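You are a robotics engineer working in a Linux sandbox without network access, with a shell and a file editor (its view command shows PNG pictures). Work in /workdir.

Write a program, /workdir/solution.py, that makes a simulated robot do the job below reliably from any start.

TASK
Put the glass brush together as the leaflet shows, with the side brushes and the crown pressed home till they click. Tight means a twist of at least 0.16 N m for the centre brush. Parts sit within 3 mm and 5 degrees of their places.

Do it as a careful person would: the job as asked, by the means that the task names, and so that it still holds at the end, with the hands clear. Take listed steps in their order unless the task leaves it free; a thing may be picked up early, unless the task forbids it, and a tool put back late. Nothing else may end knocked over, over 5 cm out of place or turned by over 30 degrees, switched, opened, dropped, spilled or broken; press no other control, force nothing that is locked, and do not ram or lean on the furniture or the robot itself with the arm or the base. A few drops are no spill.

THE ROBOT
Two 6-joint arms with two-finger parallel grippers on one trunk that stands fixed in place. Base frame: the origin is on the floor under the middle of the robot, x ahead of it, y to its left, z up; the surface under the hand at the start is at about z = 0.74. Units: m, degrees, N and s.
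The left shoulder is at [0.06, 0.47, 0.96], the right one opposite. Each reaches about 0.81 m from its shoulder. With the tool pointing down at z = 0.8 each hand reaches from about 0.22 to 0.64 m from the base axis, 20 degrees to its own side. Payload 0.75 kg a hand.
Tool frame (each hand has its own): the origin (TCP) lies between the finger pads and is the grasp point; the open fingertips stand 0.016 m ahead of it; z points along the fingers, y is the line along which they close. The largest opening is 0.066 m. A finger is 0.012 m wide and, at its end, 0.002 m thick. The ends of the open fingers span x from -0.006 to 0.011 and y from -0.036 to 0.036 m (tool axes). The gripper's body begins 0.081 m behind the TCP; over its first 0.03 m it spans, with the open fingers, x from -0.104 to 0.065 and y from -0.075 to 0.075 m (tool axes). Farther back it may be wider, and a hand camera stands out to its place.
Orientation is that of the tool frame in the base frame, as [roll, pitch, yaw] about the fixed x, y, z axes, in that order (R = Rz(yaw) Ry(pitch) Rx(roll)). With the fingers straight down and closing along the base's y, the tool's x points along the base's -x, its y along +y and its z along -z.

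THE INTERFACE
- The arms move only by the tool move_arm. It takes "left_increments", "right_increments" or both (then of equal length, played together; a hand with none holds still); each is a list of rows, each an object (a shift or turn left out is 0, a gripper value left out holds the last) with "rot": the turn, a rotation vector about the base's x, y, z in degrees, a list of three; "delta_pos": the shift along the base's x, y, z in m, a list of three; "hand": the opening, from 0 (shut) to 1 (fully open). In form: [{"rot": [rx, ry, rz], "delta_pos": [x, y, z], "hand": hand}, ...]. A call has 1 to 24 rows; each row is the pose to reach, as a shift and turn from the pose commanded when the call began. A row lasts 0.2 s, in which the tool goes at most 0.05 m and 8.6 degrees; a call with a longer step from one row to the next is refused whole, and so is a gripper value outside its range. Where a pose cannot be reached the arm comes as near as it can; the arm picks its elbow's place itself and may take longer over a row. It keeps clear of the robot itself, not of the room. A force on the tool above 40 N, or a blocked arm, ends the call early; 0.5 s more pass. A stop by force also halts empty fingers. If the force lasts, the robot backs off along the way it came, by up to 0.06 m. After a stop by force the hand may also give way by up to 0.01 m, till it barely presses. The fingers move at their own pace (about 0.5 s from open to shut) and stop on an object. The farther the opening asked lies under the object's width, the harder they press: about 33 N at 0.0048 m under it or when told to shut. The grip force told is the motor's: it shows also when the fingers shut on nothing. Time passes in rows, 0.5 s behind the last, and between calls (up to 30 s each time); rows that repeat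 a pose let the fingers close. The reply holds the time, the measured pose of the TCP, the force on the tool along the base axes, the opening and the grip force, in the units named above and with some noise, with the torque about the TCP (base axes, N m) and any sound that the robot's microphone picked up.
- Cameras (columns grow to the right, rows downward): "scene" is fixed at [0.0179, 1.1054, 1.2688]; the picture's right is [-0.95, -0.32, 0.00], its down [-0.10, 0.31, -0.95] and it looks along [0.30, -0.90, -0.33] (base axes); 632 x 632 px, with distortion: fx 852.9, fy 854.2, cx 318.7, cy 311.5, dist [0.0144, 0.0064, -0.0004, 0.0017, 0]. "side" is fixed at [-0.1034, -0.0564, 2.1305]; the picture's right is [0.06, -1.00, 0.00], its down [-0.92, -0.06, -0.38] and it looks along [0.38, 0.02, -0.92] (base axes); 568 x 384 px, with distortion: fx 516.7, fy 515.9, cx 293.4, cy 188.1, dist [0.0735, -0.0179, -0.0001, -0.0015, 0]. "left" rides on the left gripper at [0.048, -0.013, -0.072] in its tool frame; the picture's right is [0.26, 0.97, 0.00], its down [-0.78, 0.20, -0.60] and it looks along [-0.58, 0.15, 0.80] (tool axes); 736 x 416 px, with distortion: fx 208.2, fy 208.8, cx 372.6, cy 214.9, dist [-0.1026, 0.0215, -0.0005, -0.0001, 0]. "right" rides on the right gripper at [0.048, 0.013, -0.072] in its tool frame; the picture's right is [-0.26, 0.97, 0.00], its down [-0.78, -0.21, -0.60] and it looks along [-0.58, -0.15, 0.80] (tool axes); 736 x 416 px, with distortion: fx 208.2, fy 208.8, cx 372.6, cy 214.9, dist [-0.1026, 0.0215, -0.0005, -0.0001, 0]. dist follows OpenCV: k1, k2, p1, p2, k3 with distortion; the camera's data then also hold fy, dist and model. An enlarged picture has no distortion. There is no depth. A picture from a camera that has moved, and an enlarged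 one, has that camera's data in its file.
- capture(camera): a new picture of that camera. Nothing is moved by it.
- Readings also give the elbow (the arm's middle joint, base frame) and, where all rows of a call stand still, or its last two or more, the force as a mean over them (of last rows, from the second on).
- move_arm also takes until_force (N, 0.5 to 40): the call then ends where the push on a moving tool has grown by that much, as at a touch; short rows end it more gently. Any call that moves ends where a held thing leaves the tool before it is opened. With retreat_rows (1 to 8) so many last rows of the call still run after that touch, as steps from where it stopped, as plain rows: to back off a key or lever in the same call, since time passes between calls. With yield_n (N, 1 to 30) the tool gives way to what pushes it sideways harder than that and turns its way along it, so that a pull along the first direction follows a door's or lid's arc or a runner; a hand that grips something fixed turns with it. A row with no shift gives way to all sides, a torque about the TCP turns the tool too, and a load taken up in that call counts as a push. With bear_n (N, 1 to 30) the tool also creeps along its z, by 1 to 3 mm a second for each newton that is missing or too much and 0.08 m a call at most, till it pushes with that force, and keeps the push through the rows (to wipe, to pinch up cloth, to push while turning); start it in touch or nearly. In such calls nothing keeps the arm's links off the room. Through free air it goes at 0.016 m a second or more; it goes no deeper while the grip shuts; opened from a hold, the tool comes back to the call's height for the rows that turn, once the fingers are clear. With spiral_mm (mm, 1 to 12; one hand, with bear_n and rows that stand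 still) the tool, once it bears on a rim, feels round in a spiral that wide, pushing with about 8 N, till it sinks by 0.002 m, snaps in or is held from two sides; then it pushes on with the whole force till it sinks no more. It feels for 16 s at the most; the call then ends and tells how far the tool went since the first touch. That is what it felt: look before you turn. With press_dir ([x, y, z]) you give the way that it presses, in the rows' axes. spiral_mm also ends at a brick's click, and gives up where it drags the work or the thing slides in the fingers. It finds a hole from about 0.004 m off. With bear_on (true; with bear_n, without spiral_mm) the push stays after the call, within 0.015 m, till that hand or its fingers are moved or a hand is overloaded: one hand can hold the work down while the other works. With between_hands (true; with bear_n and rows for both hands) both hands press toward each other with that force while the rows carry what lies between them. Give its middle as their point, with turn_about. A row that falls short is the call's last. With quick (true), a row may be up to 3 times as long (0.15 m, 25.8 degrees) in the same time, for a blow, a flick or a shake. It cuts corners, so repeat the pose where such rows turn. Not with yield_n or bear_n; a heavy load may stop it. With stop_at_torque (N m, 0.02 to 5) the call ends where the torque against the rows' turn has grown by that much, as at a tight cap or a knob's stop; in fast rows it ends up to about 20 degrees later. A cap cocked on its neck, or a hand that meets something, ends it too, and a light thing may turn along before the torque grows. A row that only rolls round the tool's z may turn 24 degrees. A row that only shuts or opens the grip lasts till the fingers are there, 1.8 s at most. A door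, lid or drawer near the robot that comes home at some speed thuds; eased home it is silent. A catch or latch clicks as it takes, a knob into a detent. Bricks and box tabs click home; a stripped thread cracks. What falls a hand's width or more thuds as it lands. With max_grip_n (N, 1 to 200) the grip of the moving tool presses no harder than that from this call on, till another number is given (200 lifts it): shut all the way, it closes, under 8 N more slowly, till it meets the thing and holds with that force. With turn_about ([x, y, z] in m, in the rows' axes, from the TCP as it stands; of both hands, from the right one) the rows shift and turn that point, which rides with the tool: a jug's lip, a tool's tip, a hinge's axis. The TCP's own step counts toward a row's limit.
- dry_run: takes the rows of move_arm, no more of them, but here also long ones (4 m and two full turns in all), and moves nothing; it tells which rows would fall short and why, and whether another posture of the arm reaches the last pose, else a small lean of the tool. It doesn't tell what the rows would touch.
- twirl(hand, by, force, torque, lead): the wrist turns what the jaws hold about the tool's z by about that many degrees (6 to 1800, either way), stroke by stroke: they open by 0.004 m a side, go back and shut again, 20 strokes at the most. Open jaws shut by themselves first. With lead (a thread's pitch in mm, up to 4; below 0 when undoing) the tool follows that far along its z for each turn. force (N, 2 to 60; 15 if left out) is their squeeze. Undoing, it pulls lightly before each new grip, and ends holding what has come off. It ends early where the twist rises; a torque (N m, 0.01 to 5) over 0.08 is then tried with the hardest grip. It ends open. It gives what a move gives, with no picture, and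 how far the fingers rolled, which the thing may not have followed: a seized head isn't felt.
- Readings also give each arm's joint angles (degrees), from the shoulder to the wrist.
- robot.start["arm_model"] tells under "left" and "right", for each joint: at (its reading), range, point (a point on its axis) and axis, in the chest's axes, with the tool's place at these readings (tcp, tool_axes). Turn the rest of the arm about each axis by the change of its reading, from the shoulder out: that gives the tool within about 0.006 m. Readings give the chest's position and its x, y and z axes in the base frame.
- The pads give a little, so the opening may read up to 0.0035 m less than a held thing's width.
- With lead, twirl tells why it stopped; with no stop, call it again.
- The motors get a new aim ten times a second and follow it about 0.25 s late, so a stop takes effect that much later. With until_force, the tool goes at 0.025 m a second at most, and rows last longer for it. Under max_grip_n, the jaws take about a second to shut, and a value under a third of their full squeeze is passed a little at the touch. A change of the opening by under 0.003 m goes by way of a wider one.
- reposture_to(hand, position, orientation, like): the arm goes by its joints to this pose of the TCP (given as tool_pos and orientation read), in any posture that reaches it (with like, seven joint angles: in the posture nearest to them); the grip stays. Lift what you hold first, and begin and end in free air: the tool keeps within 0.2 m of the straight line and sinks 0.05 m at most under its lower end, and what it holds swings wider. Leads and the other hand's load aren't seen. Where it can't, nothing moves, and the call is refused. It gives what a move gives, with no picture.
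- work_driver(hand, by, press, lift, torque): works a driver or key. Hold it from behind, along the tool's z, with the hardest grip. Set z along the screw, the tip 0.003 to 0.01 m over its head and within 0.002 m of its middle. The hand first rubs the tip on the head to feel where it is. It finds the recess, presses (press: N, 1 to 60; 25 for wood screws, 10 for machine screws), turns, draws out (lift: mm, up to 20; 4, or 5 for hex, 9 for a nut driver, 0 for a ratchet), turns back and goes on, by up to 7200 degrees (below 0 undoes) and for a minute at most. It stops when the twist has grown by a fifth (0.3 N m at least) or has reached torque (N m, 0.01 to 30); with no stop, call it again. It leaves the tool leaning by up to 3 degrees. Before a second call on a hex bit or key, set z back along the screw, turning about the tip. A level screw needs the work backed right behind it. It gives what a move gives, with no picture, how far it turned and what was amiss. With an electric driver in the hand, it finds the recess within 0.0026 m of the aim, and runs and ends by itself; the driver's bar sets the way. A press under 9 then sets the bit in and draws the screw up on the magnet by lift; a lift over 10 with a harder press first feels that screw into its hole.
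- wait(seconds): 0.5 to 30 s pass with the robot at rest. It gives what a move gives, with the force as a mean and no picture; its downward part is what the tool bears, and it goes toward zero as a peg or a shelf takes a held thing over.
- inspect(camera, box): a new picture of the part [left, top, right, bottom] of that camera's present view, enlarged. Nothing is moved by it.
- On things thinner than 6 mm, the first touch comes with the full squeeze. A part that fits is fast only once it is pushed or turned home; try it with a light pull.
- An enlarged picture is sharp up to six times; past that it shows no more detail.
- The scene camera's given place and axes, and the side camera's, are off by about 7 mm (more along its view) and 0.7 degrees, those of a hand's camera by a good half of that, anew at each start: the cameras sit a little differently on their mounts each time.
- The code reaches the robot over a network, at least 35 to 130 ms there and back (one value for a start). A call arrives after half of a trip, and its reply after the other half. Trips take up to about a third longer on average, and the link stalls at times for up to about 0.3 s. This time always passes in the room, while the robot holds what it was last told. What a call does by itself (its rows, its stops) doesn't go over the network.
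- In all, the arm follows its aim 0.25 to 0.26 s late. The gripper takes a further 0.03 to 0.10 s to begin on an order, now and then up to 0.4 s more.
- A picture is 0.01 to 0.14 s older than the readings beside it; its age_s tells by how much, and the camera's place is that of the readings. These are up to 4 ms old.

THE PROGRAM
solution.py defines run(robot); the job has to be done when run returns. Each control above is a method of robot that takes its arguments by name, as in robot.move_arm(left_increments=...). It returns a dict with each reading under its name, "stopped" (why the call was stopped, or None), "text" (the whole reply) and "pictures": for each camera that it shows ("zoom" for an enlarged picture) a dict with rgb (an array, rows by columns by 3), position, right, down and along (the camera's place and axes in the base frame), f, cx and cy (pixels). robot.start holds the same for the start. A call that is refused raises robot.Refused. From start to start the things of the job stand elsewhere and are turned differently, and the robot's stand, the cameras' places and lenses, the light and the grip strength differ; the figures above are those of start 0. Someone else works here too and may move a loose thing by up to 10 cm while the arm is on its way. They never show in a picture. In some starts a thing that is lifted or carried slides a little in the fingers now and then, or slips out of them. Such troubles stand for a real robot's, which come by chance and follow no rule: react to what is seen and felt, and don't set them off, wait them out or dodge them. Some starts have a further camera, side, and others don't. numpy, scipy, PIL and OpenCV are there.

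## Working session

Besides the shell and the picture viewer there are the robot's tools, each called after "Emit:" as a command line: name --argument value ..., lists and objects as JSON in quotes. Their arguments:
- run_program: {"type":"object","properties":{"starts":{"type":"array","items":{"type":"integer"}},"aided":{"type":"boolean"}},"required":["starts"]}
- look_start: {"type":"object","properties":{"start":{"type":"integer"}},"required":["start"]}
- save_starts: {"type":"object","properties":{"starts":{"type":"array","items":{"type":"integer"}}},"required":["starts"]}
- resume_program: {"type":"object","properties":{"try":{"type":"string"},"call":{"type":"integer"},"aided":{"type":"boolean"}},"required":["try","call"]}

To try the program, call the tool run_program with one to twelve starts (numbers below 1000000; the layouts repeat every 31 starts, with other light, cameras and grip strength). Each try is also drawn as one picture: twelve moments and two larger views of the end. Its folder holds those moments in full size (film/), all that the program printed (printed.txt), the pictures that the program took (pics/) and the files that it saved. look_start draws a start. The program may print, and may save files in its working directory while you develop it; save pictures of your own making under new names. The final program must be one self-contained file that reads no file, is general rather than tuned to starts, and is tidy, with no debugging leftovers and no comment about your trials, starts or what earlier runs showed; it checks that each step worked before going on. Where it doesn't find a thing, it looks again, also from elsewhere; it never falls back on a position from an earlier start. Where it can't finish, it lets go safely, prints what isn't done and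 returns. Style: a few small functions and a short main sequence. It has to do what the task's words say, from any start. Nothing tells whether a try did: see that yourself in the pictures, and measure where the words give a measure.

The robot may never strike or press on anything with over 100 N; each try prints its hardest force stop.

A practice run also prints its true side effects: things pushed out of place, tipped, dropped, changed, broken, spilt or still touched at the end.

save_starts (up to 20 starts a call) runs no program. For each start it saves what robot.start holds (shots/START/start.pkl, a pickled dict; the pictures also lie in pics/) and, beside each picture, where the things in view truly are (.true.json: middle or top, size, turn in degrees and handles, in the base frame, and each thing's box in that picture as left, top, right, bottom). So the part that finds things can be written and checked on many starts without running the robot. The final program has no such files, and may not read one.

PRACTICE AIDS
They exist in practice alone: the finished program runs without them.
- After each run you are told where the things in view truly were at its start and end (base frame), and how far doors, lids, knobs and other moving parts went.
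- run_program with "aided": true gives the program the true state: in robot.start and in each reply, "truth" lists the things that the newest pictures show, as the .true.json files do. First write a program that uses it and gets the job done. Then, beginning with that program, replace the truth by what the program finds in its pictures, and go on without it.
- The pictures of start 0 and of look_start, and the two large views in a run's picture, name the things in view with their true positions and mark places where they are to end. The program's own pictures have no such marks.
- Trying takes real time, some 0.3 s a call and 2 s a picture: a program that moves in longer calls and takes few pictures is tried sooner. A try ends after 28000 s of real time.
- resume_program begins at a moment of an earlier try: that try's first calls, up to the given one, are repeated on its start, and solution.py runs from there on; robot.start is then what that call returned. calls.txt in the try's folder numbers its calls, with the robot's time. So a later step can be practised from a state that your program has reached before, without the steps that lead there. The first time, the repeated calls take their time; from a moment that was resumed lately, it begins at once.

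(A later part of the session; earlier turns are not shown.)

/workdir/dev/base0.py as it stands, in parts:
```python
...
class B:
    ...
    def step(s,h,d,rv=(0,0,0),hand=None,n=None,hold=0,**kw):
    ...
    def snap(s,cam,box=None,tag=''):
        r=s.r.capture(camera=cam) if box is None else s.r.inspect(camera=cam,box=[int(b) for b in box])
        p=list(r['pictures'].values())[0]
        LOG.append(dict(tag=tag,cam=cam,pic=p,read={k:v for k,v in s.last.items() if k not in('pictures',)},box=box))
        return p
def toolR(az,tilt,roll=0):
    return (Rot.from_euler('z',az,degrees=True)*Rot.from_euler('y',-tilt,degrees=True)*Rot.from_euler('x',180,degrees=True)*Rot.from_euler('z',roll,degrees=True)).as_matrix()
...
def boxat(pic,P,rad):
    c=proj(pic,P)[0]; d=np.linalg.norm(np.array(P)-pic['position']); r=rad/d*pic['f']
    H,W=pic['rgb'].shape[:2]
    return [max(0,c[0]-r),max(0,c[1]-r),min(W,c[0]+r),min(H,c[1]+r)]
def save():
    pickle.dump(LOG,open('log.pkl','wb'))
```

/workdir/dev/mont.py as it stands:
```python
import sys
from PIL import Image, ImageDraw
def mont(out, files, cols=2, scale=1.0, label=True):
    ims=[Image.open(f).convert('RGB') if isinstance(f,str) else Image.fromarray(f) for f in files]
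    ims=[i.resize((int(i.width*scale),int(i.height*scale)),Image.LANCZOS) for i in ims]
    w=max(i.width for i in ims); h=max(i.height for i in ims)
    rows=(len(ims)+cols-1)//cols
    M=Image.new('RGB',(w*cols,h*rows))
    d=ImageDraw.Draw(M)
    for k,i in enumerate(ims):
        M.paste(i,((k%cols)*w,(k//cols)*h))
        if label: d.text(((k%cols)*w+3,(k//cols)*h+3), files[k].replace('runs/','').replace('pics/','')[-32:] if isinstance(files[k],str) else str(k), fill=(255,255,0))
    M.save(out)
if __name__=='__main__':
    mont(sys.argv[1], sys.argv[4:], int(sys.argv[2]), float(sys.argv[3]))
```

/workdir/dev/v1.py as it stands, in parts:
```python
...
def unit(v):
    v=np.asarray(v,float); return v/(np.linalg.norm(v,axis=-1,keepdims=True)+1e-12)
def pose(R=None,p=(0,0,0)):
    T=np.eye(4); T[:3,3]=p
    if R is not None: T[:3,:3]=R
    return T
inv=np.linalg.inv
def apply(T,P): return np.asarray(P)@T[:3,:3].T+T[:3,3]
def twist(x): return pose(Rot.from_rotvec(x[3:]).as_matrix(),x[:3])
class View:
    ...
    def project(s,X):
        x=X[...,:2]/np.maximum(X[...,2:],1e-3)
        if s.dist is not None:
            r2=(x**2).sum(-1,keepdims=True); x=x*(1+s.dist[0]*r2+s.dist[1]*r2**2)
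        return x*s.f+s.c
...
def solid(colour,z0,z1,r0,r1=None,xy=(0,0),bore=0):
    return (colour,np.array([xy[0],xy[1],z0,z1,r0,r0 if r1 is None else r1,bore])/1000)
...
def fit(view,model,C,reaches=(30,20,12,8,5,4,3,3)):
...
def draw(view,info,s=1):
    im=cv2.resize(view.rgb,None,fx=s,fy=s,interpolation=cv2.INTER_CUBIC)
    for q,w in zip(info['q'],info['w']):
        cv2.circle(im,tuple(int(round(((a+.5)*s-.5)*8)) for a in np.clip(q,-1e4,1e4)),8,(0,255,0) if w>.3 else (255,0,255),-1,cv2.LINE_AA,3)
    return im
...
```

View /tmp/a.png

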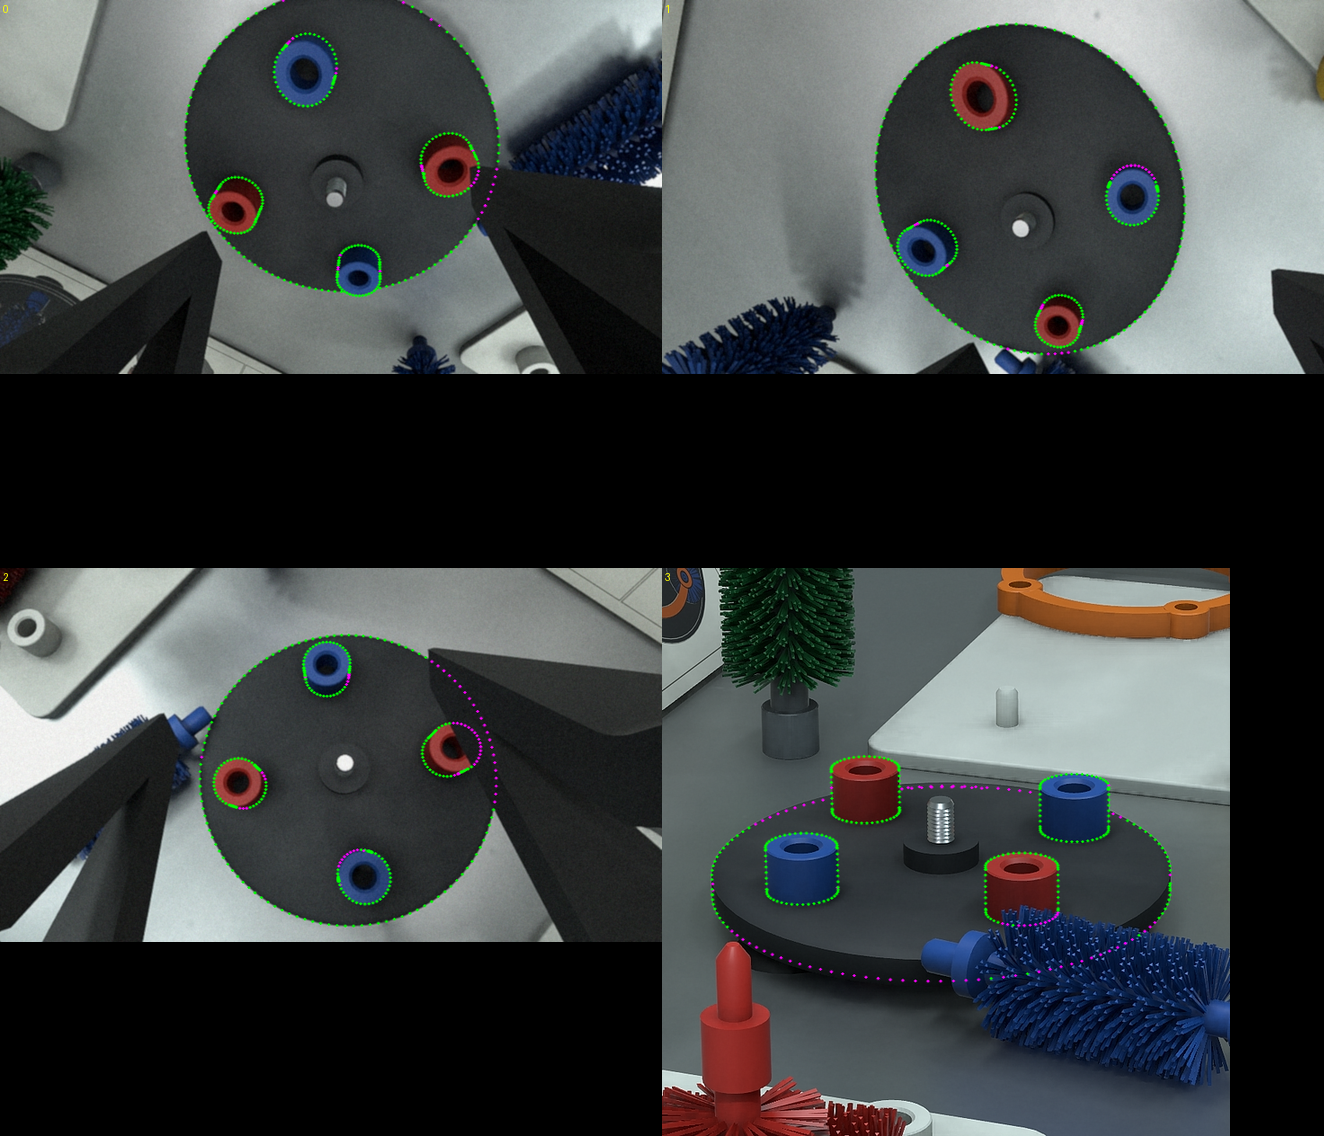

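```bash
cd /workdir; cat >> dev/v1.py <<'E'
def base_model(R=58,zt=38,zd=20.6,zr=17.2,rs=13,rd=85,r2=75,z0=9):
    m=[solid('black',z0,zr,rd),solid('black',zr,zd,rd,r2)]
    for c,a in zip(['red','blue']*2,np.arange(4)*np.pi/2):
        xy=(R*np.cos(a),R*np.sin(a)); m+=[solid(c,zd,zt,rs,xy=xy)]
    return m
def turn(axis,a):
    return pose(Rot.from_euler(axis,a).as_matrix())
def shift(x=0,y=0,z=0): return pose(None,(x,y,z))
def fk(side,a):
    return shift(0.06,0.47 if side=='left' else -0.47,0.96)@turn('z',a[0])@turn('y',a[1])@shift(.06,0,.3)@turn('y',a[2])@shift(z=.3)@turn('z',a[3])@turn('y',a[4])@turn('z',a[5])@shift(z=.2)
def ik(side,T):
    w=T[:3,3]-0.2*T[:3,2]-(0.06,0.47 if side=='left' else -0.47,0.96)
    a1=np.arctan2(w[1],w[0]); L1=np.hypot(.06,.3); d=np.linalg.norm(w); b=np.arctan2(.06,.3)
    c=(d*d-L1*L1-.09)/(2*L1*.3)
    if abs(c)>0.985: return None
    e=np.arccos(c); a3=e+b; a2=np.arctan2(np.hypot(w[0],w[1]),w[2])-np.arctan2(.3*np.sin(e),L1+.3*np.cos(e))-b
    R=(turn('z',a1)@turn('y',a2+a3))[:3,:3].T@T[:3,:3]
    a4,a5,a6=Rot.from_matrix(R).as_euler('ZYZ')
    return np.array([a1,a2,a3,a4,a5,a6])
def joints(side,rd):
    s=-1 if side=='left' else 1
    return np.radians(np.array(rd[side+'_joint angles'])[[0,1,3,4,5,6]])*[s,1,1,s,1,s]
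def read_pose(side,rd): return pose(Rot.from_euler('xyz',rd[side+'_orientation'],degrees=True).as_matrix(),rd[side+'_tool_pos'])
E
cat > dev/e1.py <<'E'
def jmove(b,side,a,hand=None):
    a0=joints(side,b.last); n=int(np.ceil(max(abs(a-a0).sum()/np.radians(8),1)))
    Ts=[fk(side,a0+(a-a0)*(i+1)/n) for i in range(n)]
    n=int(np.ceil(max(1,sum(np.linalg.norm((x-y)[:3,3])/0.03+Rot.from_matrix(x[:3,:3]@y[:3,:3].T).magnitude()/np.radians(6.5) for x,y in zip([fk(side,a0)]+Ts,Ts)))))
    Ts=[fk(side,a0+(a-a0)*(i+1)/n) for i in range(n)]
    T0=b.cmd.get(side,read_pose(side,b.last))
    for k in range(0,n,24):
        rows=[dict(delta_pos=list(T[:3,3]-T0[:3,3]),rot=list(Rot.from_matrix(T[:3,:3]@T0[:3,:3].T).as_rotvec(degrees=True))) for T in Ts[k:k+24]]
        if hand is not None:
            for r in rows: r['hand']=hand
        b.last=b.r.move_arm(**{side+'_increments':rows}); T0=Ts[k:k+24][-1]
        if b.last['stopped']: print('STOP',b.last['stopped'])
    b.cmd[side]=T0
    print(side,'jerr',np.degrees(joints(side,b.last)-a).round(1),'perr',((read_pose(side,b.last)-T0)[:3,3]*1000).round(1),'a',np.degrees(a).round(0))
def run(robot):
    b=B(robot); b.cmd={}
    t=[t for t in robot.start['truth'] if t['name']=='brush base'][0]; base=np.array(t['centre'])
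    rng=np.random.default_rng(1)
    park={'left':np.radians([-10,-20,100,0,90,0]),'right':np.radians([10,-20,100,0,90,0])}
    for side in ('left','right'): jmove(b,side,park[side])
    for side in ('left','right'):
        pic=robot.start['pictures'][side]; X=inv(read_pose(side,robot.start))@View(pic).T
        k=0
        while k<18:
            p=base+rng.uniform([-0.2,-0.3,0.22],[0.08,0.3,0.32])
            if p[1]*(1 if side=='left' else -1)<-0.1: continue
            R=toolR(rng.uniform(-180,180),rng.uniform(0,70),rng.uniform(-180,180)); T=pose(R,p); a=ik(side,T)
            if a is None or (np.degrees(a)<[-100,-90,20,-100,20,-160]).any() or (np.degrees(a)>[100,65,160,100,115,160]).any(): continue
            if min(apply(T,[[-0.11,0,-0.09],[0,0.08,-0.08],[0,-0.08,-0.08],[0.07,0,-0.07]])[:,2])<0.97: continue
            c=apply(inv(T@X),base); u=c[:2]/c[2]
            if c[2]<0 or abs(u[0])>0.9 or not -0.55<u[1]<-0.3+0.15*(abs(u[0])<0.1): continue
            a0=joints(side,b.last)
            if min(fk(side,a0+(a-a0)*s)[2,3] for s in np.linspace(0,1,10))<0.97: continue
            jmove(b,side,a); k+=1
            Tc=read_pose(side,b.last)@X
            pic=dict(pic,position=Tc[:3,3],right=Tc[:3,0],down=Tc[:3,1],along=Tc[:3,2])
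            b.snap(side,boxat(pic,base,0.15),tag='cal')
        jmove(b,side,ik(side,pose(toolR(0,0,180),(0.36,0.15 if side=='left' else -0.25,1.0))))
        for h in (1,0.66,0.33,0):
            b.step(side,(0,0,0),hand=h,n=4); b.snap(side,tag='finger'); b.snap(side,[250,90,500,270],tag='tip')
        b.step(side,(0,0,0),hand=1,n=4)
        if side=='left':
            for az in (19,109):
                jmove(b,side,ik(side,pose(toolR(-az+38 if az==19 else -71,0,180),(0.36,0.25,1.0))))
                b.snap('scene',boxat(robot.start['pictures']['scene'],(0.36,0.25,1.08),0.16),tag='hand')
        jmove(b,side,park[side])
    save()
E
cat dev/base0.py dev/v1.py dev/e1.py > solution.py
```

```text
(no output)
```

Emit:
run_program --starts '[0,1,2]' --aided true

```text
start 0: the program ran to its end; ended at 264 s after 127 calls; force stops 0; side effects: none; picture: runs/005_start0/film.png
truly, at the start (base frame, m): brush base middle [0.444, -0.076, 0.763], turned -86.0 degrees; guide ring middle [0.478, -0.444, 0.754], turned 84.0 degrees; centre brush middle [0.563, -0.223, 0.827], turned 56.0 degrees; crown brush middle [0.352, -0.223, 0.767], turned 101.0 degrees; side brush middle [0.363, 0.31, 0.819], turned -31.0 degrees; side brush middle [0.526, 0.063, 0.819], turned -153.0 degrees; side brush middle [0.341, 0.023, 0.763], turned 79.0 degrees; side brush middle [0.411, 0.2, 0.771], turned 98.0 degrees; side brush board middle [0.433, 0.185, 0.753], turned -92.0 degrees; centre brush board middle [0.435, -0.34, 0.752], turned -90.0 degrees
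truly, at the end (base frame, m): brush base middle [0.444, -0.076, 0.763], turned -86.0 degrees; guide ring middle [0.478, -0.444, 0.754], turned 84.0 degrees; centre brush middle [0.563, -0.223, 0.827], turned 56.0 degrees; crown brush middle [0.352, -0.223, 0.767], turned 101.0 degrees; side brush middle [0.363, 0.31, 0.819], turned -31.0 degrees; side brush middle [0.526, 0.063, 0.819], turned -153.0 degrees; side brush middle [0.341, 0.023, 0.763], turned 79.0 degrees; side brush middle [0.411, 0.2, 0.771], turned 98.0 degrees; centre brush board middle [0.435, -0.34, 0.752], turned -90.0 degrees
.   43.   12.   81. -159.]
left jerr [-0.2  3.6 -3.2  0.2  2.9 -0.4] perr [  3.2  -4.  -10.9] a [-38.  18.  64.   0.  98. 142.]
left jerr [ 0.2  1.4 -0.1  0.   0.2  0.6] perr [ 1.5  1.2 -9.4] a [-47.  16.  80.  -0.  84. -47.]
left jerr [-0.3  1.3 -0.4  0.2  0.4  0.1] perr [ 0.1 -2.4 -5.9] a [-36.   3.  97.  -0.  79. -55.]
left jerr [ 0.5  1.1 -0.3 -0.9  1.   0.2] perr [-1.4  0.8 -5.2] a [-36.   3.  97.  -0.  79.  35.]
left jerr [ 0.5  1.  -0.9 -0.9  0.4  0.9] perr [ 3.1 -1.2  0.1] a [-10. -20. 100.   0.  90.   0.]
right jerr [-0.4 -0.7  0.1  0.5  0.3 -0.7] perr [ 0.5 -2.4  5.8] a [ 39.   2. 106.  34.  45.   3.]
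right jerr [ 0.7  0.2 -0.8 -1.4  1.2  1.3] perr [-2.9  1.2  1.8] a [  8.  21.  80.  31.  77. 145.]
right jerr [ 0.7  1.4 -1.6 -2.9  1.8  3.1] perr [ 2.2  0.8 -3.5] a [ 31. -18. 118.  13.  37. 137.]
right jerr [-0.4  0.8 -1.   0.4  0.5  0.2] perr [3.2 0.4 2. ] a [ 15. -24. 121.  17.  72.   9.]
right jerr [-0.6  0.4 -1.3  1.5  1.5 -0.9] perr [-1.3 -0.8  2.5] a [ 52.  17.  68. -17.  85. -44.]
right jerr [ 0.8  1.5 -1.9 -2.9  1.6  2.6] perr [ 0.9  2.  -3.7] a [ 26. -10. 115.  43.  52. 144.]
right jerr [ 0.1  1.9 -2.1 -0.7  2.4  1. ] perr [2.8 0.5 0.4] a [  28.  -28.  118.    4.   59. -156.]
right jerr [-0.2  0.2 -1.6  3.   3.5 -3.3] perr [ 1.2 -5.9  1.5] a [  71.   12.   98.  -36.   35. -109.]
right jerr [ 1.3  1.  -1.4 -4.6  1.2  4.7] perr [ 0.4  2.  -2.3] a [ 20. -18. 127.  25.  31. 131.]
right jerr [-0.1 -0.9  0.6  0.3 -0.4 -0.2] perr [-0.4 -2.2  2.4] a [ 78.  15.  83. -34.  96.  57.]
right jerr [ 0.2 -0.7  0.4  0.1 -0.  -0.6] perr [-1.5 -1.9  5. ] a [ 77.  19.  85. -33.  57.  66.]
right jerr [-0.3 -0.1  0.2  0.9  0.4 -0.1] perr [-2.4 -1.4  0.7] a [ 54.  23.  71.  -1.  84. -27.]
right jerr [-0.2  2.5 -2.7  0.6  3.2 -0.5] perr [ 1.3  2.6 -4.9] a [ 40.  -3. 100.   3.  62. -90.]
right jerr [-0.4 -0.6  0.2  0.8 -0.2 -1.3] perr [-0.9 -1.9  2.3] a [ 58.  11.  81. -27.  87.  26.]
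right jerr [-0.4 -0.5  0.3  0.5  0.  -1. ] perr [ 1.1 -3.7  1.6] a [ 68.  21.  83. -21.  45.  52.]
right jerr [-0.1  1.9  0.1  0.4  0.1  1. ] perr [  3.3   0.  -13.2] a [ -0.  17.  78.  52.  97. -14.]
right jerr [ 0.1  0.9 -1.9  0.4  2.9 -0.3] perr [-0.8 -2.2  2. ] a [  77.   20.   81.  -37.   70. -135.]
right jerr [ 0.4  1.4 -1.3 -0.4  0.3 -0.2] perr [ 3.9  3.3 -1.3] a [39. -6. 96.  8. 98. 64.]
right jerr [-0.2 -0.8 -0.4  0.5  0.6 -0.1] perr [-1.   0.2  7.9] a [36.  3. 97. -0. 79. 36.]
right jerr [-0.5  1.3 -1.4  1.   0.5 -0.5] perr [4.6 1.7 1.5] a [ 10. -20. 100.   0.  90.   0.]

start 1: the program ran to its end; ended at 237 s after 122 calls; force stops 0; side effects: none; picture: runs/005_start1/film.png
truly, at the start (base frame, m): brush base middle [0.467, -0.055, 0.763], turned -80.0 degrees; guide ring middle [0.383, -0.472, 0.753], turned 130.0 degrees; centre brush middle [0.568, -0.37, 0.767], turned -101.0 degrees; crown brush middle [0.535, -0.213, 0.759], turned 121.0 degrees; side brush middle [0.331, 0.159, 0.771], turned -177.0 degrees; side brush middle [0.318, -0.069, 0.819], turned -63.0 degrees; side brush middle [0.463, 0.327, 0.819], turned -95.0 degrees; side brush middle [0.527, 0.153, 0.819], turned 18.0 degrees; side brush board middle [0.324, 0.178, 0.753], turned -91.0 degrees; centre brush board middle [0.38, -0.338, 0.752], turned -92.0 degrees; glass brush leaflet middle [0.698, -0.061, 0.873], turned -96.0 degrees
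truly, at the end (base frame, m): brush base middle [0.467, -0.055, 0.763], turned -80.0 degrees; guide ring middle [0.383, -0.472, 0.753], turned 130.0 degrees; centre brush middle [0.568, -0.37, 0.767], turned -101.0 degrees; crown brush middle [0.535, -0.213, 0.759], turned 121.0 degrees; side brush middle [0.331, 0.159, 0.771], turned -177.0 degrees; side brush middle [0.318, -0.069, 0.819], turned -63.0 degrees; side brush middle [0.463, 0.327, 0.819], turned -95.0 degrees; side brush middle [0.527, 0.153, 0.819], turned 18.0 degrees; centre brush board middle [0.38, -0.338, 0.752], turned -92.0 degrees; side brush board middle [0.324, 0.178, 0.753], turned -91.0 degrees
.   33.  -15.  112. -115.]
left jerr [ 0.2  1.9 -0.9 -0.8  1.1 -0.1] perr [ 1.7 -2.8 -8.6] a [-37.   7.  86. -34.  67.  18.]
left jerr [ 0.1 -0.9  0.7 -0.4 -0.3  0.3] perr [-2.2  1.7  3.7] a [-47.  16.  80.  -0.  84. -47.]
left jerr [-0.2  0.9 -0.6  0.   0.7  0.4] perr [-0.3 -1.5 -2.5] a [-36.   3.  97.  -0.  79. -55.]
left jerr [ 0.5  0.9 -0.6 -1.2  1.4  0.3] perr [-2.3  0.1 -1.9] a [-36.   3.  97.  -0.  79.  35.]
left jerr [ 0.7  1.1 -1.4 -1.2  0.7  1.2] perr [ 3.7 -1.4  2.6] a [-10. -20. 100.   0.  90.   0.]
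right jerr [-0.4 -0.7 -0.4  0.   0.5  0.2] perr [ 0.6 -1.9  8.1] a [ 25.   7. 104.  44.  53.  -0.]
right jerr [ 1.1  1.5 -1.7 -4.6  1.9  4.7] perr [ 0.7  2.4 -4.8] a [ 22. -12. 121.  22.  30. 135.]
right jerr [-0.2 -0.7  0.4  0.5 -0.4 -0.5] perr [-0.3 -1.9  2.7] a [ 76.  20.  76. -34.  97.  54.]
right jerr [ 0.  -0.8  0.1  0.4 -0.  -0.6] perr [-1.9 -0.6  6.2] a [ 75.  24.  77. -31.  59.  62.]
right jerr [-0.3  0.  -0.3  1.   0.9 -0.3] perr [-2.2 -1.1  1.6] a [ 53.  30.  60.  -1.  88. -28.]
right jerr [-0.3  3.6 -2.3  1.   2.2 -0.1] perr [  2.2   2.6 -17.5] a [ 37.  27.  52.   2. 101. -50.]
right jerr [-0.6  2.  -1.2  1.2  0.5 -1.4] perr [  2.7   2.9 -10.8] a [ 57.  17.  72. -27.  89.  24.]
right jerr [-0.4 -0.5  0.   0.6 -0.2 -0.9] perr [ 1.4 -1.2  5.5] a [ 66.  26.  74. -18.  47.  49.]
right jerr [ 0.2  2.1  0.2  0.5 -0.1  0.8] perr [  3.4   2.  -15.7] a [  2.  22.  71.  52.  96. -10.]
right jerr [-0.   1.  -2.7  0.4  2.8 -0.8] perr [ 0.6 -0.1  4.4] a [  75.   25.   73.  -36.   71. -139.]
right jerr [ 0.4  1.5 -1.2 -0.4  0.2  0.2] perr [ 3.6  4.  -3.4] a [39.  0. 89.  8. 99. 64.]
right jerr [ 0.2  0.9 -1.7  0.1  2.4  1.2] perr [-2.1  0.6  3.2] a [  3.  12.  81.  37.  97. -96.]
right jerr [-0.4  0.3 -0.5  0.7  0.4 -1.1] perr [ 0.3 -0.1  0.5] a [ 52. -16. 124. -14.  59.  64.]
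right jerr [-0.3 -0.1 -0.5  0.8  0.1 -0.8] perr [ 0.5 -0.4  2.3] a [ 65.  41.  37. -35. 114.   9.]
right jerr [ 0.6  1.8 -2.4  0.7  3.6 -0.4] perr [0.4 1.5 1.3] a [  56.  -24.  130.  -30.   46. -128.]
right jerr [ 0.1  0.6 -1.6  0.2  2.5 -1. ] perr [-2.  -0.6  4.5] a [  51.  -18.  112.  -14.   73. -102.]
right jerr [-0.2 -0.6  0.6  0.2 -0.4 -0.8] perr [-0.2 -1.5  2.6] a [ 53.  35.  51. -13.  98.  49.]
right jerr [-0.   1.9 -1.1  0.4  0.2  0.6] perr [ 4.6  2.  -8. ] a [15. 15. 74. 17. 98.  4.]
right jerr [-0.4  1.4 -0.8  0.5  0.6 -0.4] perr [ 1.8  1.  -4.6] a [36.  3. 97. -0. 79. 36.]
right jerr [-0.4  1.5 -1.6  1.1  0.8 -0.4] perr [4.5 2.1 1.5] a [ 10. -20. 100.   0.  90.   0.]

start 2: the program ran to its end; ended at 267 s after 127 calls; force stops 0; side effects: none; picture: runs/005_start2/film.png
truly, at the start (base frame, m): brush base middle [0.476, -0.114, 0.763], turned -89.0 degrees; guide ring middle [0.485, -0.483, 0.753], turned -120.0 degrees; centre brush middle [0.582, -0.307, 0.827], turned 116.0 degrees; crown brush middle [0.469, -0.267, 0.767], turned 88.0 degrees; side brush middle [0.566, 0.148, 0.819], turned 12.0 degrees; side brush middle [0.367, 0.273, 0.819], turned -176.0 degrees; side brush middle [0.525, 0.063, 0.819], turned 170.0 degrees; side brush middle [0.503, 0.279, 0.819], turned -116.0 degrees; side brush board middle [0.407, 0.114, 0.753], turned -73.0 degrees; centre brush board middle [0.421, -0.395, 0.752], turned -86.0 degrees
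truly, at the end (base frame, m): brush base middle [0.476, -0.114, 0.763], turned -89.0 degrees; guide ring middle [0.485, -0.483, 0.753], turned -120.0 degrees; centre brush middle [0.582, -0.307, 0.827], turned 116.0 degrees; crown brush middle [0.469, -0.267, 0.767], turned 88.0 degrees; side brush middle [0.566, 0.148, 0.819], turned 12.0 degrees; side brush middle [0.367, 0.273, 0.819], turned -176.0 degrees; side brush middle [0.525, 0.063, 0.819], turned 170.0 degrees; side brush middle [0.503, 0.279, 0.819], turned -116.0 degrees; centre brush board middle [0.421, -0.395, 0.752], turned -86.0 degrees
t jerr [ 0.4  1.7 -0.6 -1.   0.4  0.8] perr [  1.2  -2.4 -11.6] a [-63.  17.  68.   5.  77. -26.]
left jerr [-0.2  1.3 -0.9  0.   0.2  0.4] perr [ 1.9 -3.5 -5.4] a [-47.  16.  80.  -0.  84. -47.]
left jerr [-0.2  1.3 -1.6 -0.1  1.3  0.3] perr [ 1.7 -4.   0.7] a [-36.   3.  97.  -0.  79. -55.]
left jerr [ 0.6  1.2 -1.6 -1.2  1.8  0.3] perr [ 1.1 -1.2  1. ] a [-36.   3.  97.  -0.  79.  35.]
left jerr [ 0.7  1.3 -1.7 -1.4  0.8  1. ] perr [ 4.4 -2.3  3.3] a [-10. -20. 100.   0.  90.   0.]
right jerr [-0.1 -0.1  0.6  0.2  0.   0.7] perr [-1.8 -0.3 -0.8] a [ -5.  24.  67.  51. 103. -14.]
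right jerr [ 0.2  2.9 -2.5  0.5  3.1 -0.4] perr [  0.1   1.3 -11.2] a [  72.   14.   89.  -37.   64. -138.]
right jerr [ 0.8  2.  -1.5 -2.   1.7  1.5] perr [-0.4  1.8 -8.8] a [ 51.   6.  98.   9.  57. 146.]
right jerr [ 0.2  1.   0.3 -0.2  0.   0.5] perr [ 0.3  0.5 -6.2] a [30. -5. 95.  7. 99. 55.]
right jerr [-0.1  0.8 -1.   0.3  1.8  1. ] perr [-1.9 -0.4  0.8] a [  -5.   14.   78.   35.  102. -102.]
right jerr [-0.7  0.  -0.6  0.8  0.9 -1.7] perr [ 0.3 -1.4  2.4] a [ 41. -24. 130. -11.  58.  51.]
right jerr [-0.3 -0.7  0.6  1.1 -0.4 -0.3] perr [-1.5 -2.1  0.5] a [ 61.  26.  62. -34. 103.  12.]
right jerr [ 0.2  2.4 -4.  -0.   4.   0.5] perr [-3.1 -0.1 -1. ] a [  36.   37.   38.    2.  103. -108.]
right jerr [-1.1  1.5 -1.7  1.9  1.7 -2. ] perr [ 2.   1.2 -1.4] a [ 50. -15. 106. -10.  69. -33.]
right jerr [ 0.2 -0.2  0.2 -0.9  0.9  0.1] perr [-0.3 -3.9  0.6] a [ 66.  13.  84. -19.  71. 136.]
right jerr [ 0.1  1.4 -2.5 -0.2  3.   0.4] perr [-1.4 -0.3  0.7] a [  27.   24.   63.    2.   85. -126.]
right jerr [-0.2  1.3  0.2  0.4 -0.3 -0.5] perr [  0.8   0.1 -12.4] a [ 48.  25.  68. -13.  90.  45.]
right jerr [-0.3  1.2  0.5  0.9  0.5 -0.2] perr [ -1.1  -2.6 -13.6] a [ 61.  25.  62. -16.  87.  15.]
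right jerr [-0.   1.4 -2.3  0.1  2.7 -0.9] perr [-1.  -1.4  0.1] a [  70.   31.   60.  -40.   90. -135.]
right jerr [-0.3  2.1 -1.   0.7  1.1 -0.8] perr [  2.2   1.4 -10.7] a [ 32.  14.  76.   7.  86. -18.]
right jerr [ 0.2  0.3 -0.2 -1.2  0.6  0.5] perr [-0.6 -2.4 -1.7] a [ 32.  39.  47.   7.  86. 131.]
right jerr [-0.2  3.9 -2.7  0.9  2.5  1. ] perr [  2.7   1.5 -17.5] a [ 20.  32.  46.  16. 109. -69.]
right jerr [-0.8  0.8 -1.4  3.7  1.4 -3.9] perr [ 0.4 -0.1 -2. ] a [ 43. -18. 125. -35.  39. -10.]
right jerr [-0.1 -0.8  0.9  0.2 -0.3 -0.6] perr [-3.  -1.7  1.5] a [36.  3. 97. -0. 79. 36.]
right jerr [-0.4  1.4 -1.3  0.9  0.3 -0.4] perr [5.4 2.1 0.8] a [ 10. -20. 100.   0.  90.   0.]
```

```bash
cd /workdir; ls runs; head -24 runs/005_start0/printed.txt
```

```text
002_start0
003_start0
004_start0
004_start1
005_start0
005_start1
005_start2
left jerr [ 0.1  1.2 -1.2 -0.6  0.8 -0.1] perr [ 2.8 -2.3  0.3] a [-10. -20. 100.   0.  90.   0.]
right jerr [-0.5  1.  -1.   1.1  0.5 -0.5] perr [3.  1.8 0.4] a [ 10. -20. 100.   0.  90.   0.]
left jerr [ 0.3 -0.9  1.1 -0.2  0.1 -0.4] perr [-3.3  4.5  1.7] a [-26.  23.  79. -46.  72.  18.]
left jerr [ 0.2  1.6 -2.3  0.7  3.5 -1.2] perr [ 1.3 -0.  -1.4] a [-44. -28. 128.  -8.  35. 149.]
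left jerr [ 0.2  3.9 -7.7 -0.1  5.1  2.3] perr [-0.1  0.8  0.1] a [-72.  43.  32.  28.  94. 140.]
left jerr [ 0.1  2.4 -1.9 -3.1  2.1  3.6] perr [ -1.4  -2.5 -18.2] a [-66.  19.  82.  39.  44.  63.]
left jerr [ 0.3  1.1 -0.5 -2.1  0.6  2.5] perr [-0.3 -1.  -6.8] a [-64.  -7. 118.   5.  29.  -8.]
left jerr [-0.7 -0.3 -0.1  3.2  1.  -2.8] perr [-3.7  0.7 -1.1] a [ -33.   -2.  103.  -10.   26. -116.]
left jerr [-0.4 -0.6  0.2  1.7 -0.4 -1.5] perr [-1.8  2.   0. ] a [-27.  23.  79. -45.  66. -88.]
left jerr [ 0.3  1.7 -1.8  1.4  3.2 -1.5] perr [ 0.5  0.  -7.2] a [-42.  -6. 117. -28.  32. 131.]
left jerr [-0.2  0.6 -0.6  0.5  1.   0.6] perr [-0.3  1.2 -1.2] a [ -74.   41.   47.   45.   75. -148.]
left jerr [-0.3  1.7  0.1  0.6 -0.4 -0.8] perr [  2.   -2.6 -16.4] a [-40.  20.  66. -28.  75. -31.]
left jerr [-0.2 -0.3  0.2  0.6 -0.1  0.3] perr [-0.4  0.2  2. ] a [-61.  39.  35.   0. 107. -83.]
left jerr [-0.6  3.  -1.5  1.5  1.3 -0.5] perr [  0.8  -3.6 -21.2] a [ -55.   31.   46.   -7.   80. -102.]
left jerr [-0.7  1.2 -2.5  1.   2.5 -0.3] perr [-3.8 -1.4  0.3] a [ -48.   37.   41.    1.   82. -154.]
left jerr [-0.4  1.5  0.3  0.5 -0.9 -0.9] perr [  0.6  -1.7 -15.2] a [-24.  33.  64. -35.  95. -40.]
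left jerr [ 0.6  2.7 -1.1 -1.5  1.3  0.5] perr [  1.   -0.8 -18.9] a [-62.  27.  55.  12.  94.  35.]
left jerr [ 0.4  0.2 -0.1 -0.8  0.8  0.6] perr [ 0.7  3.  -1.2] a [-65.  45.  34.   3.  89.  22.]
left jerr [-0.6  4.2 -3.5  0.8  3.2  0.3] perr [ -1.1  -2.6 -23.2] a [ -62.   38.   43.   12.   81. -159.]
left jerr [-0.2  3.6 -3.2  0.2  2.9 -0.4] perr [  3.2  -4.  -10.9] a [-38.  18.  64.   0.  98. 142.]
left jerr [ 0.2  1.4 -0.1  0.   0.2  0.6] perr [ 1.5  1.2 -9.4] a [-47.  16.  80.  -0.  84. -47.]
left jerr [-0.3  1.3 -0.4  0.2  0.4  0.1] perr [ 0.1 -2.4 -5.9] a [-36.   3.  97.  -0.  79. -55.]
left jerr [ 0.5  1.1 -0.3 -0.9  1.   0.2] perr [-1.4  0.8 -5.2] a [-36.   3.  97.  -0.  79.  35.]
left jerr [ 0.5  1.  -0.9 -0.9  0.4  0.9] perr [ 3.1 -1.2  0.1] a [-10. -20. 100.   0.  90.   0.]
```

```bash
cd /workdir; cat >> dev/v1.py <<'E'
HUES=dict(red=(-20,13),orange=(13,38),yellow=(38,72),green=(85,165),blue=(198,255))
def colours(view):
    img=view.img; px=img.reshape(-1,3)[::7]; px=px[(px.max(1)<240)&(px.min(1)>40)&(px.min(1)>0.7*px.max(1))]
    gain=np.median(px.mean(1,keepdims=True)/px,axis=0) if len(px)>100 else np.ones(3)
    h,s,v=cv2.split(cv2.cvtColor((img*gain).astype(np.float32),cv2.COLOR_RGB2HSV))
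    h=(h+20)%360-20; vivid=(s>0.4)&(s*v>9)
    m={c:vivid&(h>=a)&(h<b) for c,(a,b) in HUES.items()}
    return m
def rays(view,q):
    x=(np.asarray(q,float)-view.c)/view.f; u=x.copy()
    if view.dist is not None:
        for _ in range(20):
            r2=(u**2).sum(-1,keepdims=True); u=x/(1+view.dist[0]*r2+view.dist[1]*r2**2)
    return np.concatenate([u,np.ones_like(u[...,:1])],-1)
def find_base(view,Tc):
    m=colours(view); B=[]
    for c in ('red','blue'):
        n,lab,st,cen=cv2.connectedComponentsWithStats(m[c].astype(np.uint8))
        for s,q in zip(st[1:],cen[1:]):
            d=Tc[:3,:3]@rays(view,q); t=(0.772-Tc[2,3])/d[2]
            if t<=0: continue
            size=np.sqrt(s[4])*t/view.f[0]
            if 0.012<size<0.04: B.append((c,Tc[:3,3]+t*d,q))
    best=(0,None)
    S=np.array([[0.058*np.cos(a),0.058*np.sin(a),0.031] for a in np.arange(4)*np.pi/2])
    for c,p,_ in B:
        for c2,p2,_ in B:
            if c!='red' or c2!='blue' or not 0.06<np.linalg.norm(p2-p)<0.105: continue
            for sg in (1,-1):
                z=complex(*(p2-p)[:2])/(0.058*complex(-1,sg)); o=complex(*p[:2])-0.058*z
                pairs=[]
                for k in range(4):
                    e=o+z*0.058*1j**k
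                    d,q=min([(abs(complex(*x[:2])-e),i) for i,(cc,x,qq) in enumerate(B) if cc==('red','blue')[k%2]])
                    if d<0.016: pairs.append((k,B[q][2]))
                if len(pairs)<3: continue
                C=inv(Tc)@pose(Rot.from_euler('z',np.angle(z)).as_matrix(),(o.real,o.imag,0.74))
                from scipy.optimize import least_squares
                f=lambda x:np.r_[(view.project(apply(C@twist(x),S[[k for k,q in pairs]]))-[q for k,q in pairs]).ravel(),x[3:5]*30]
                C=C@twist(least_squares(f,np.zeros(6)).x)
                C,I=fit(view,base_model(),C,reaches=(12,8,6,4,3,3))
                sc=I['w'].mean()
                if sc>best[0]: best=(sc,C,I)
                if sc>0.55: return best
    return best
E
cat > dev/t2.py <<'E'
import sys,pickle,time; sys.path.insert(0,'dev')
from v1 import *
from mont import mont
out=[];ims=[]
for s in range(3):
    t=time.time(); sc=[]
    for l in pickle.load(open(f'runs/005_start{s}/log.pkl','rb')):
        if l['tag']!='cal': continue
        v=View(l['pic']); b=find_base(v,v.T); sc.append(round(float(b[0]),2))
        if b[0]>0.4:
            C,I=b[1:]; q=v.project(apply(C,I['P'])); nn=unit(v.project(apply(C,I['P']+1e-4*I['N']))-q)
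            J=np.array([((v.project(apply(C@twist(e*1e-5),I['P']))-q)*nn).sum(1)/1e-5 for e in np.eye(6)]).T
            out.append(dict(start=s,side=l['cam'],C=C,Tc=v.T,read=l['read'],H=J.T@(J*I['w'][:,None])))
        if b[0]<0.55: ims.append(draw(v,b[2]) if b[0] else v.rgb)
    print(s,sc,time.time()-t)
pickle.dump(out,open('dev/cal.pkl','wb'))
mont('/tmp/a.png',ims[:12],4,0.6)
E
python3 dev/t2.py
```

```text
0 [0.77, 0.77, 0.75, 0.75, 0.78, 0.76, 0.77, 0.77, 0.79, 0.79, 0.59, 0.74, 0.77, 0.63, 0.79, 0.8, 0.75, 0.76, 0.77, 0.63, 0.75, 0.57, 0.68, 0.73, 0.7, 0.54, 0.7, 0.73, 0.69, 0.77, 0.72, 0.76, 0.66, 0.64, 0.71, 0.59] 1.9482228755950928
1 [0.74, 0.74, 0.78, 0.77, 0.77, 0.73, 0.76, 0.77, 0.68, 0.78, 0.83, 0.64, 0.76, 0.79, 0.79, 0.75, 0.56, 0.75, 0.75, 0.71, 0.56, 0.74, 0.74, 0.72, 0.6, 0.75, 0.67, 0.74, 0.47, 0.65, 0.55, 0.57, 0.74, 0.73, 0.69, 0.45] 1.932586908340454
2 [0.77, 0.79, 0.72, 0.79, 0.79, 0.77, 0.79, 0.77, 0.82, 0.74, 0.79, 0.77, 0.84, 0.78, 0.78, 0.83, 0.76, 0.84, 0.74, 0.78, 0.69, 0.55, 0.74, 0.57, 0.59, 0.81, 0.81, 0.79, 0.78, 0.71, 0.83, 0.81, 0.83, 0.82, 0.74, 0.53] 1.7957661151885986
```

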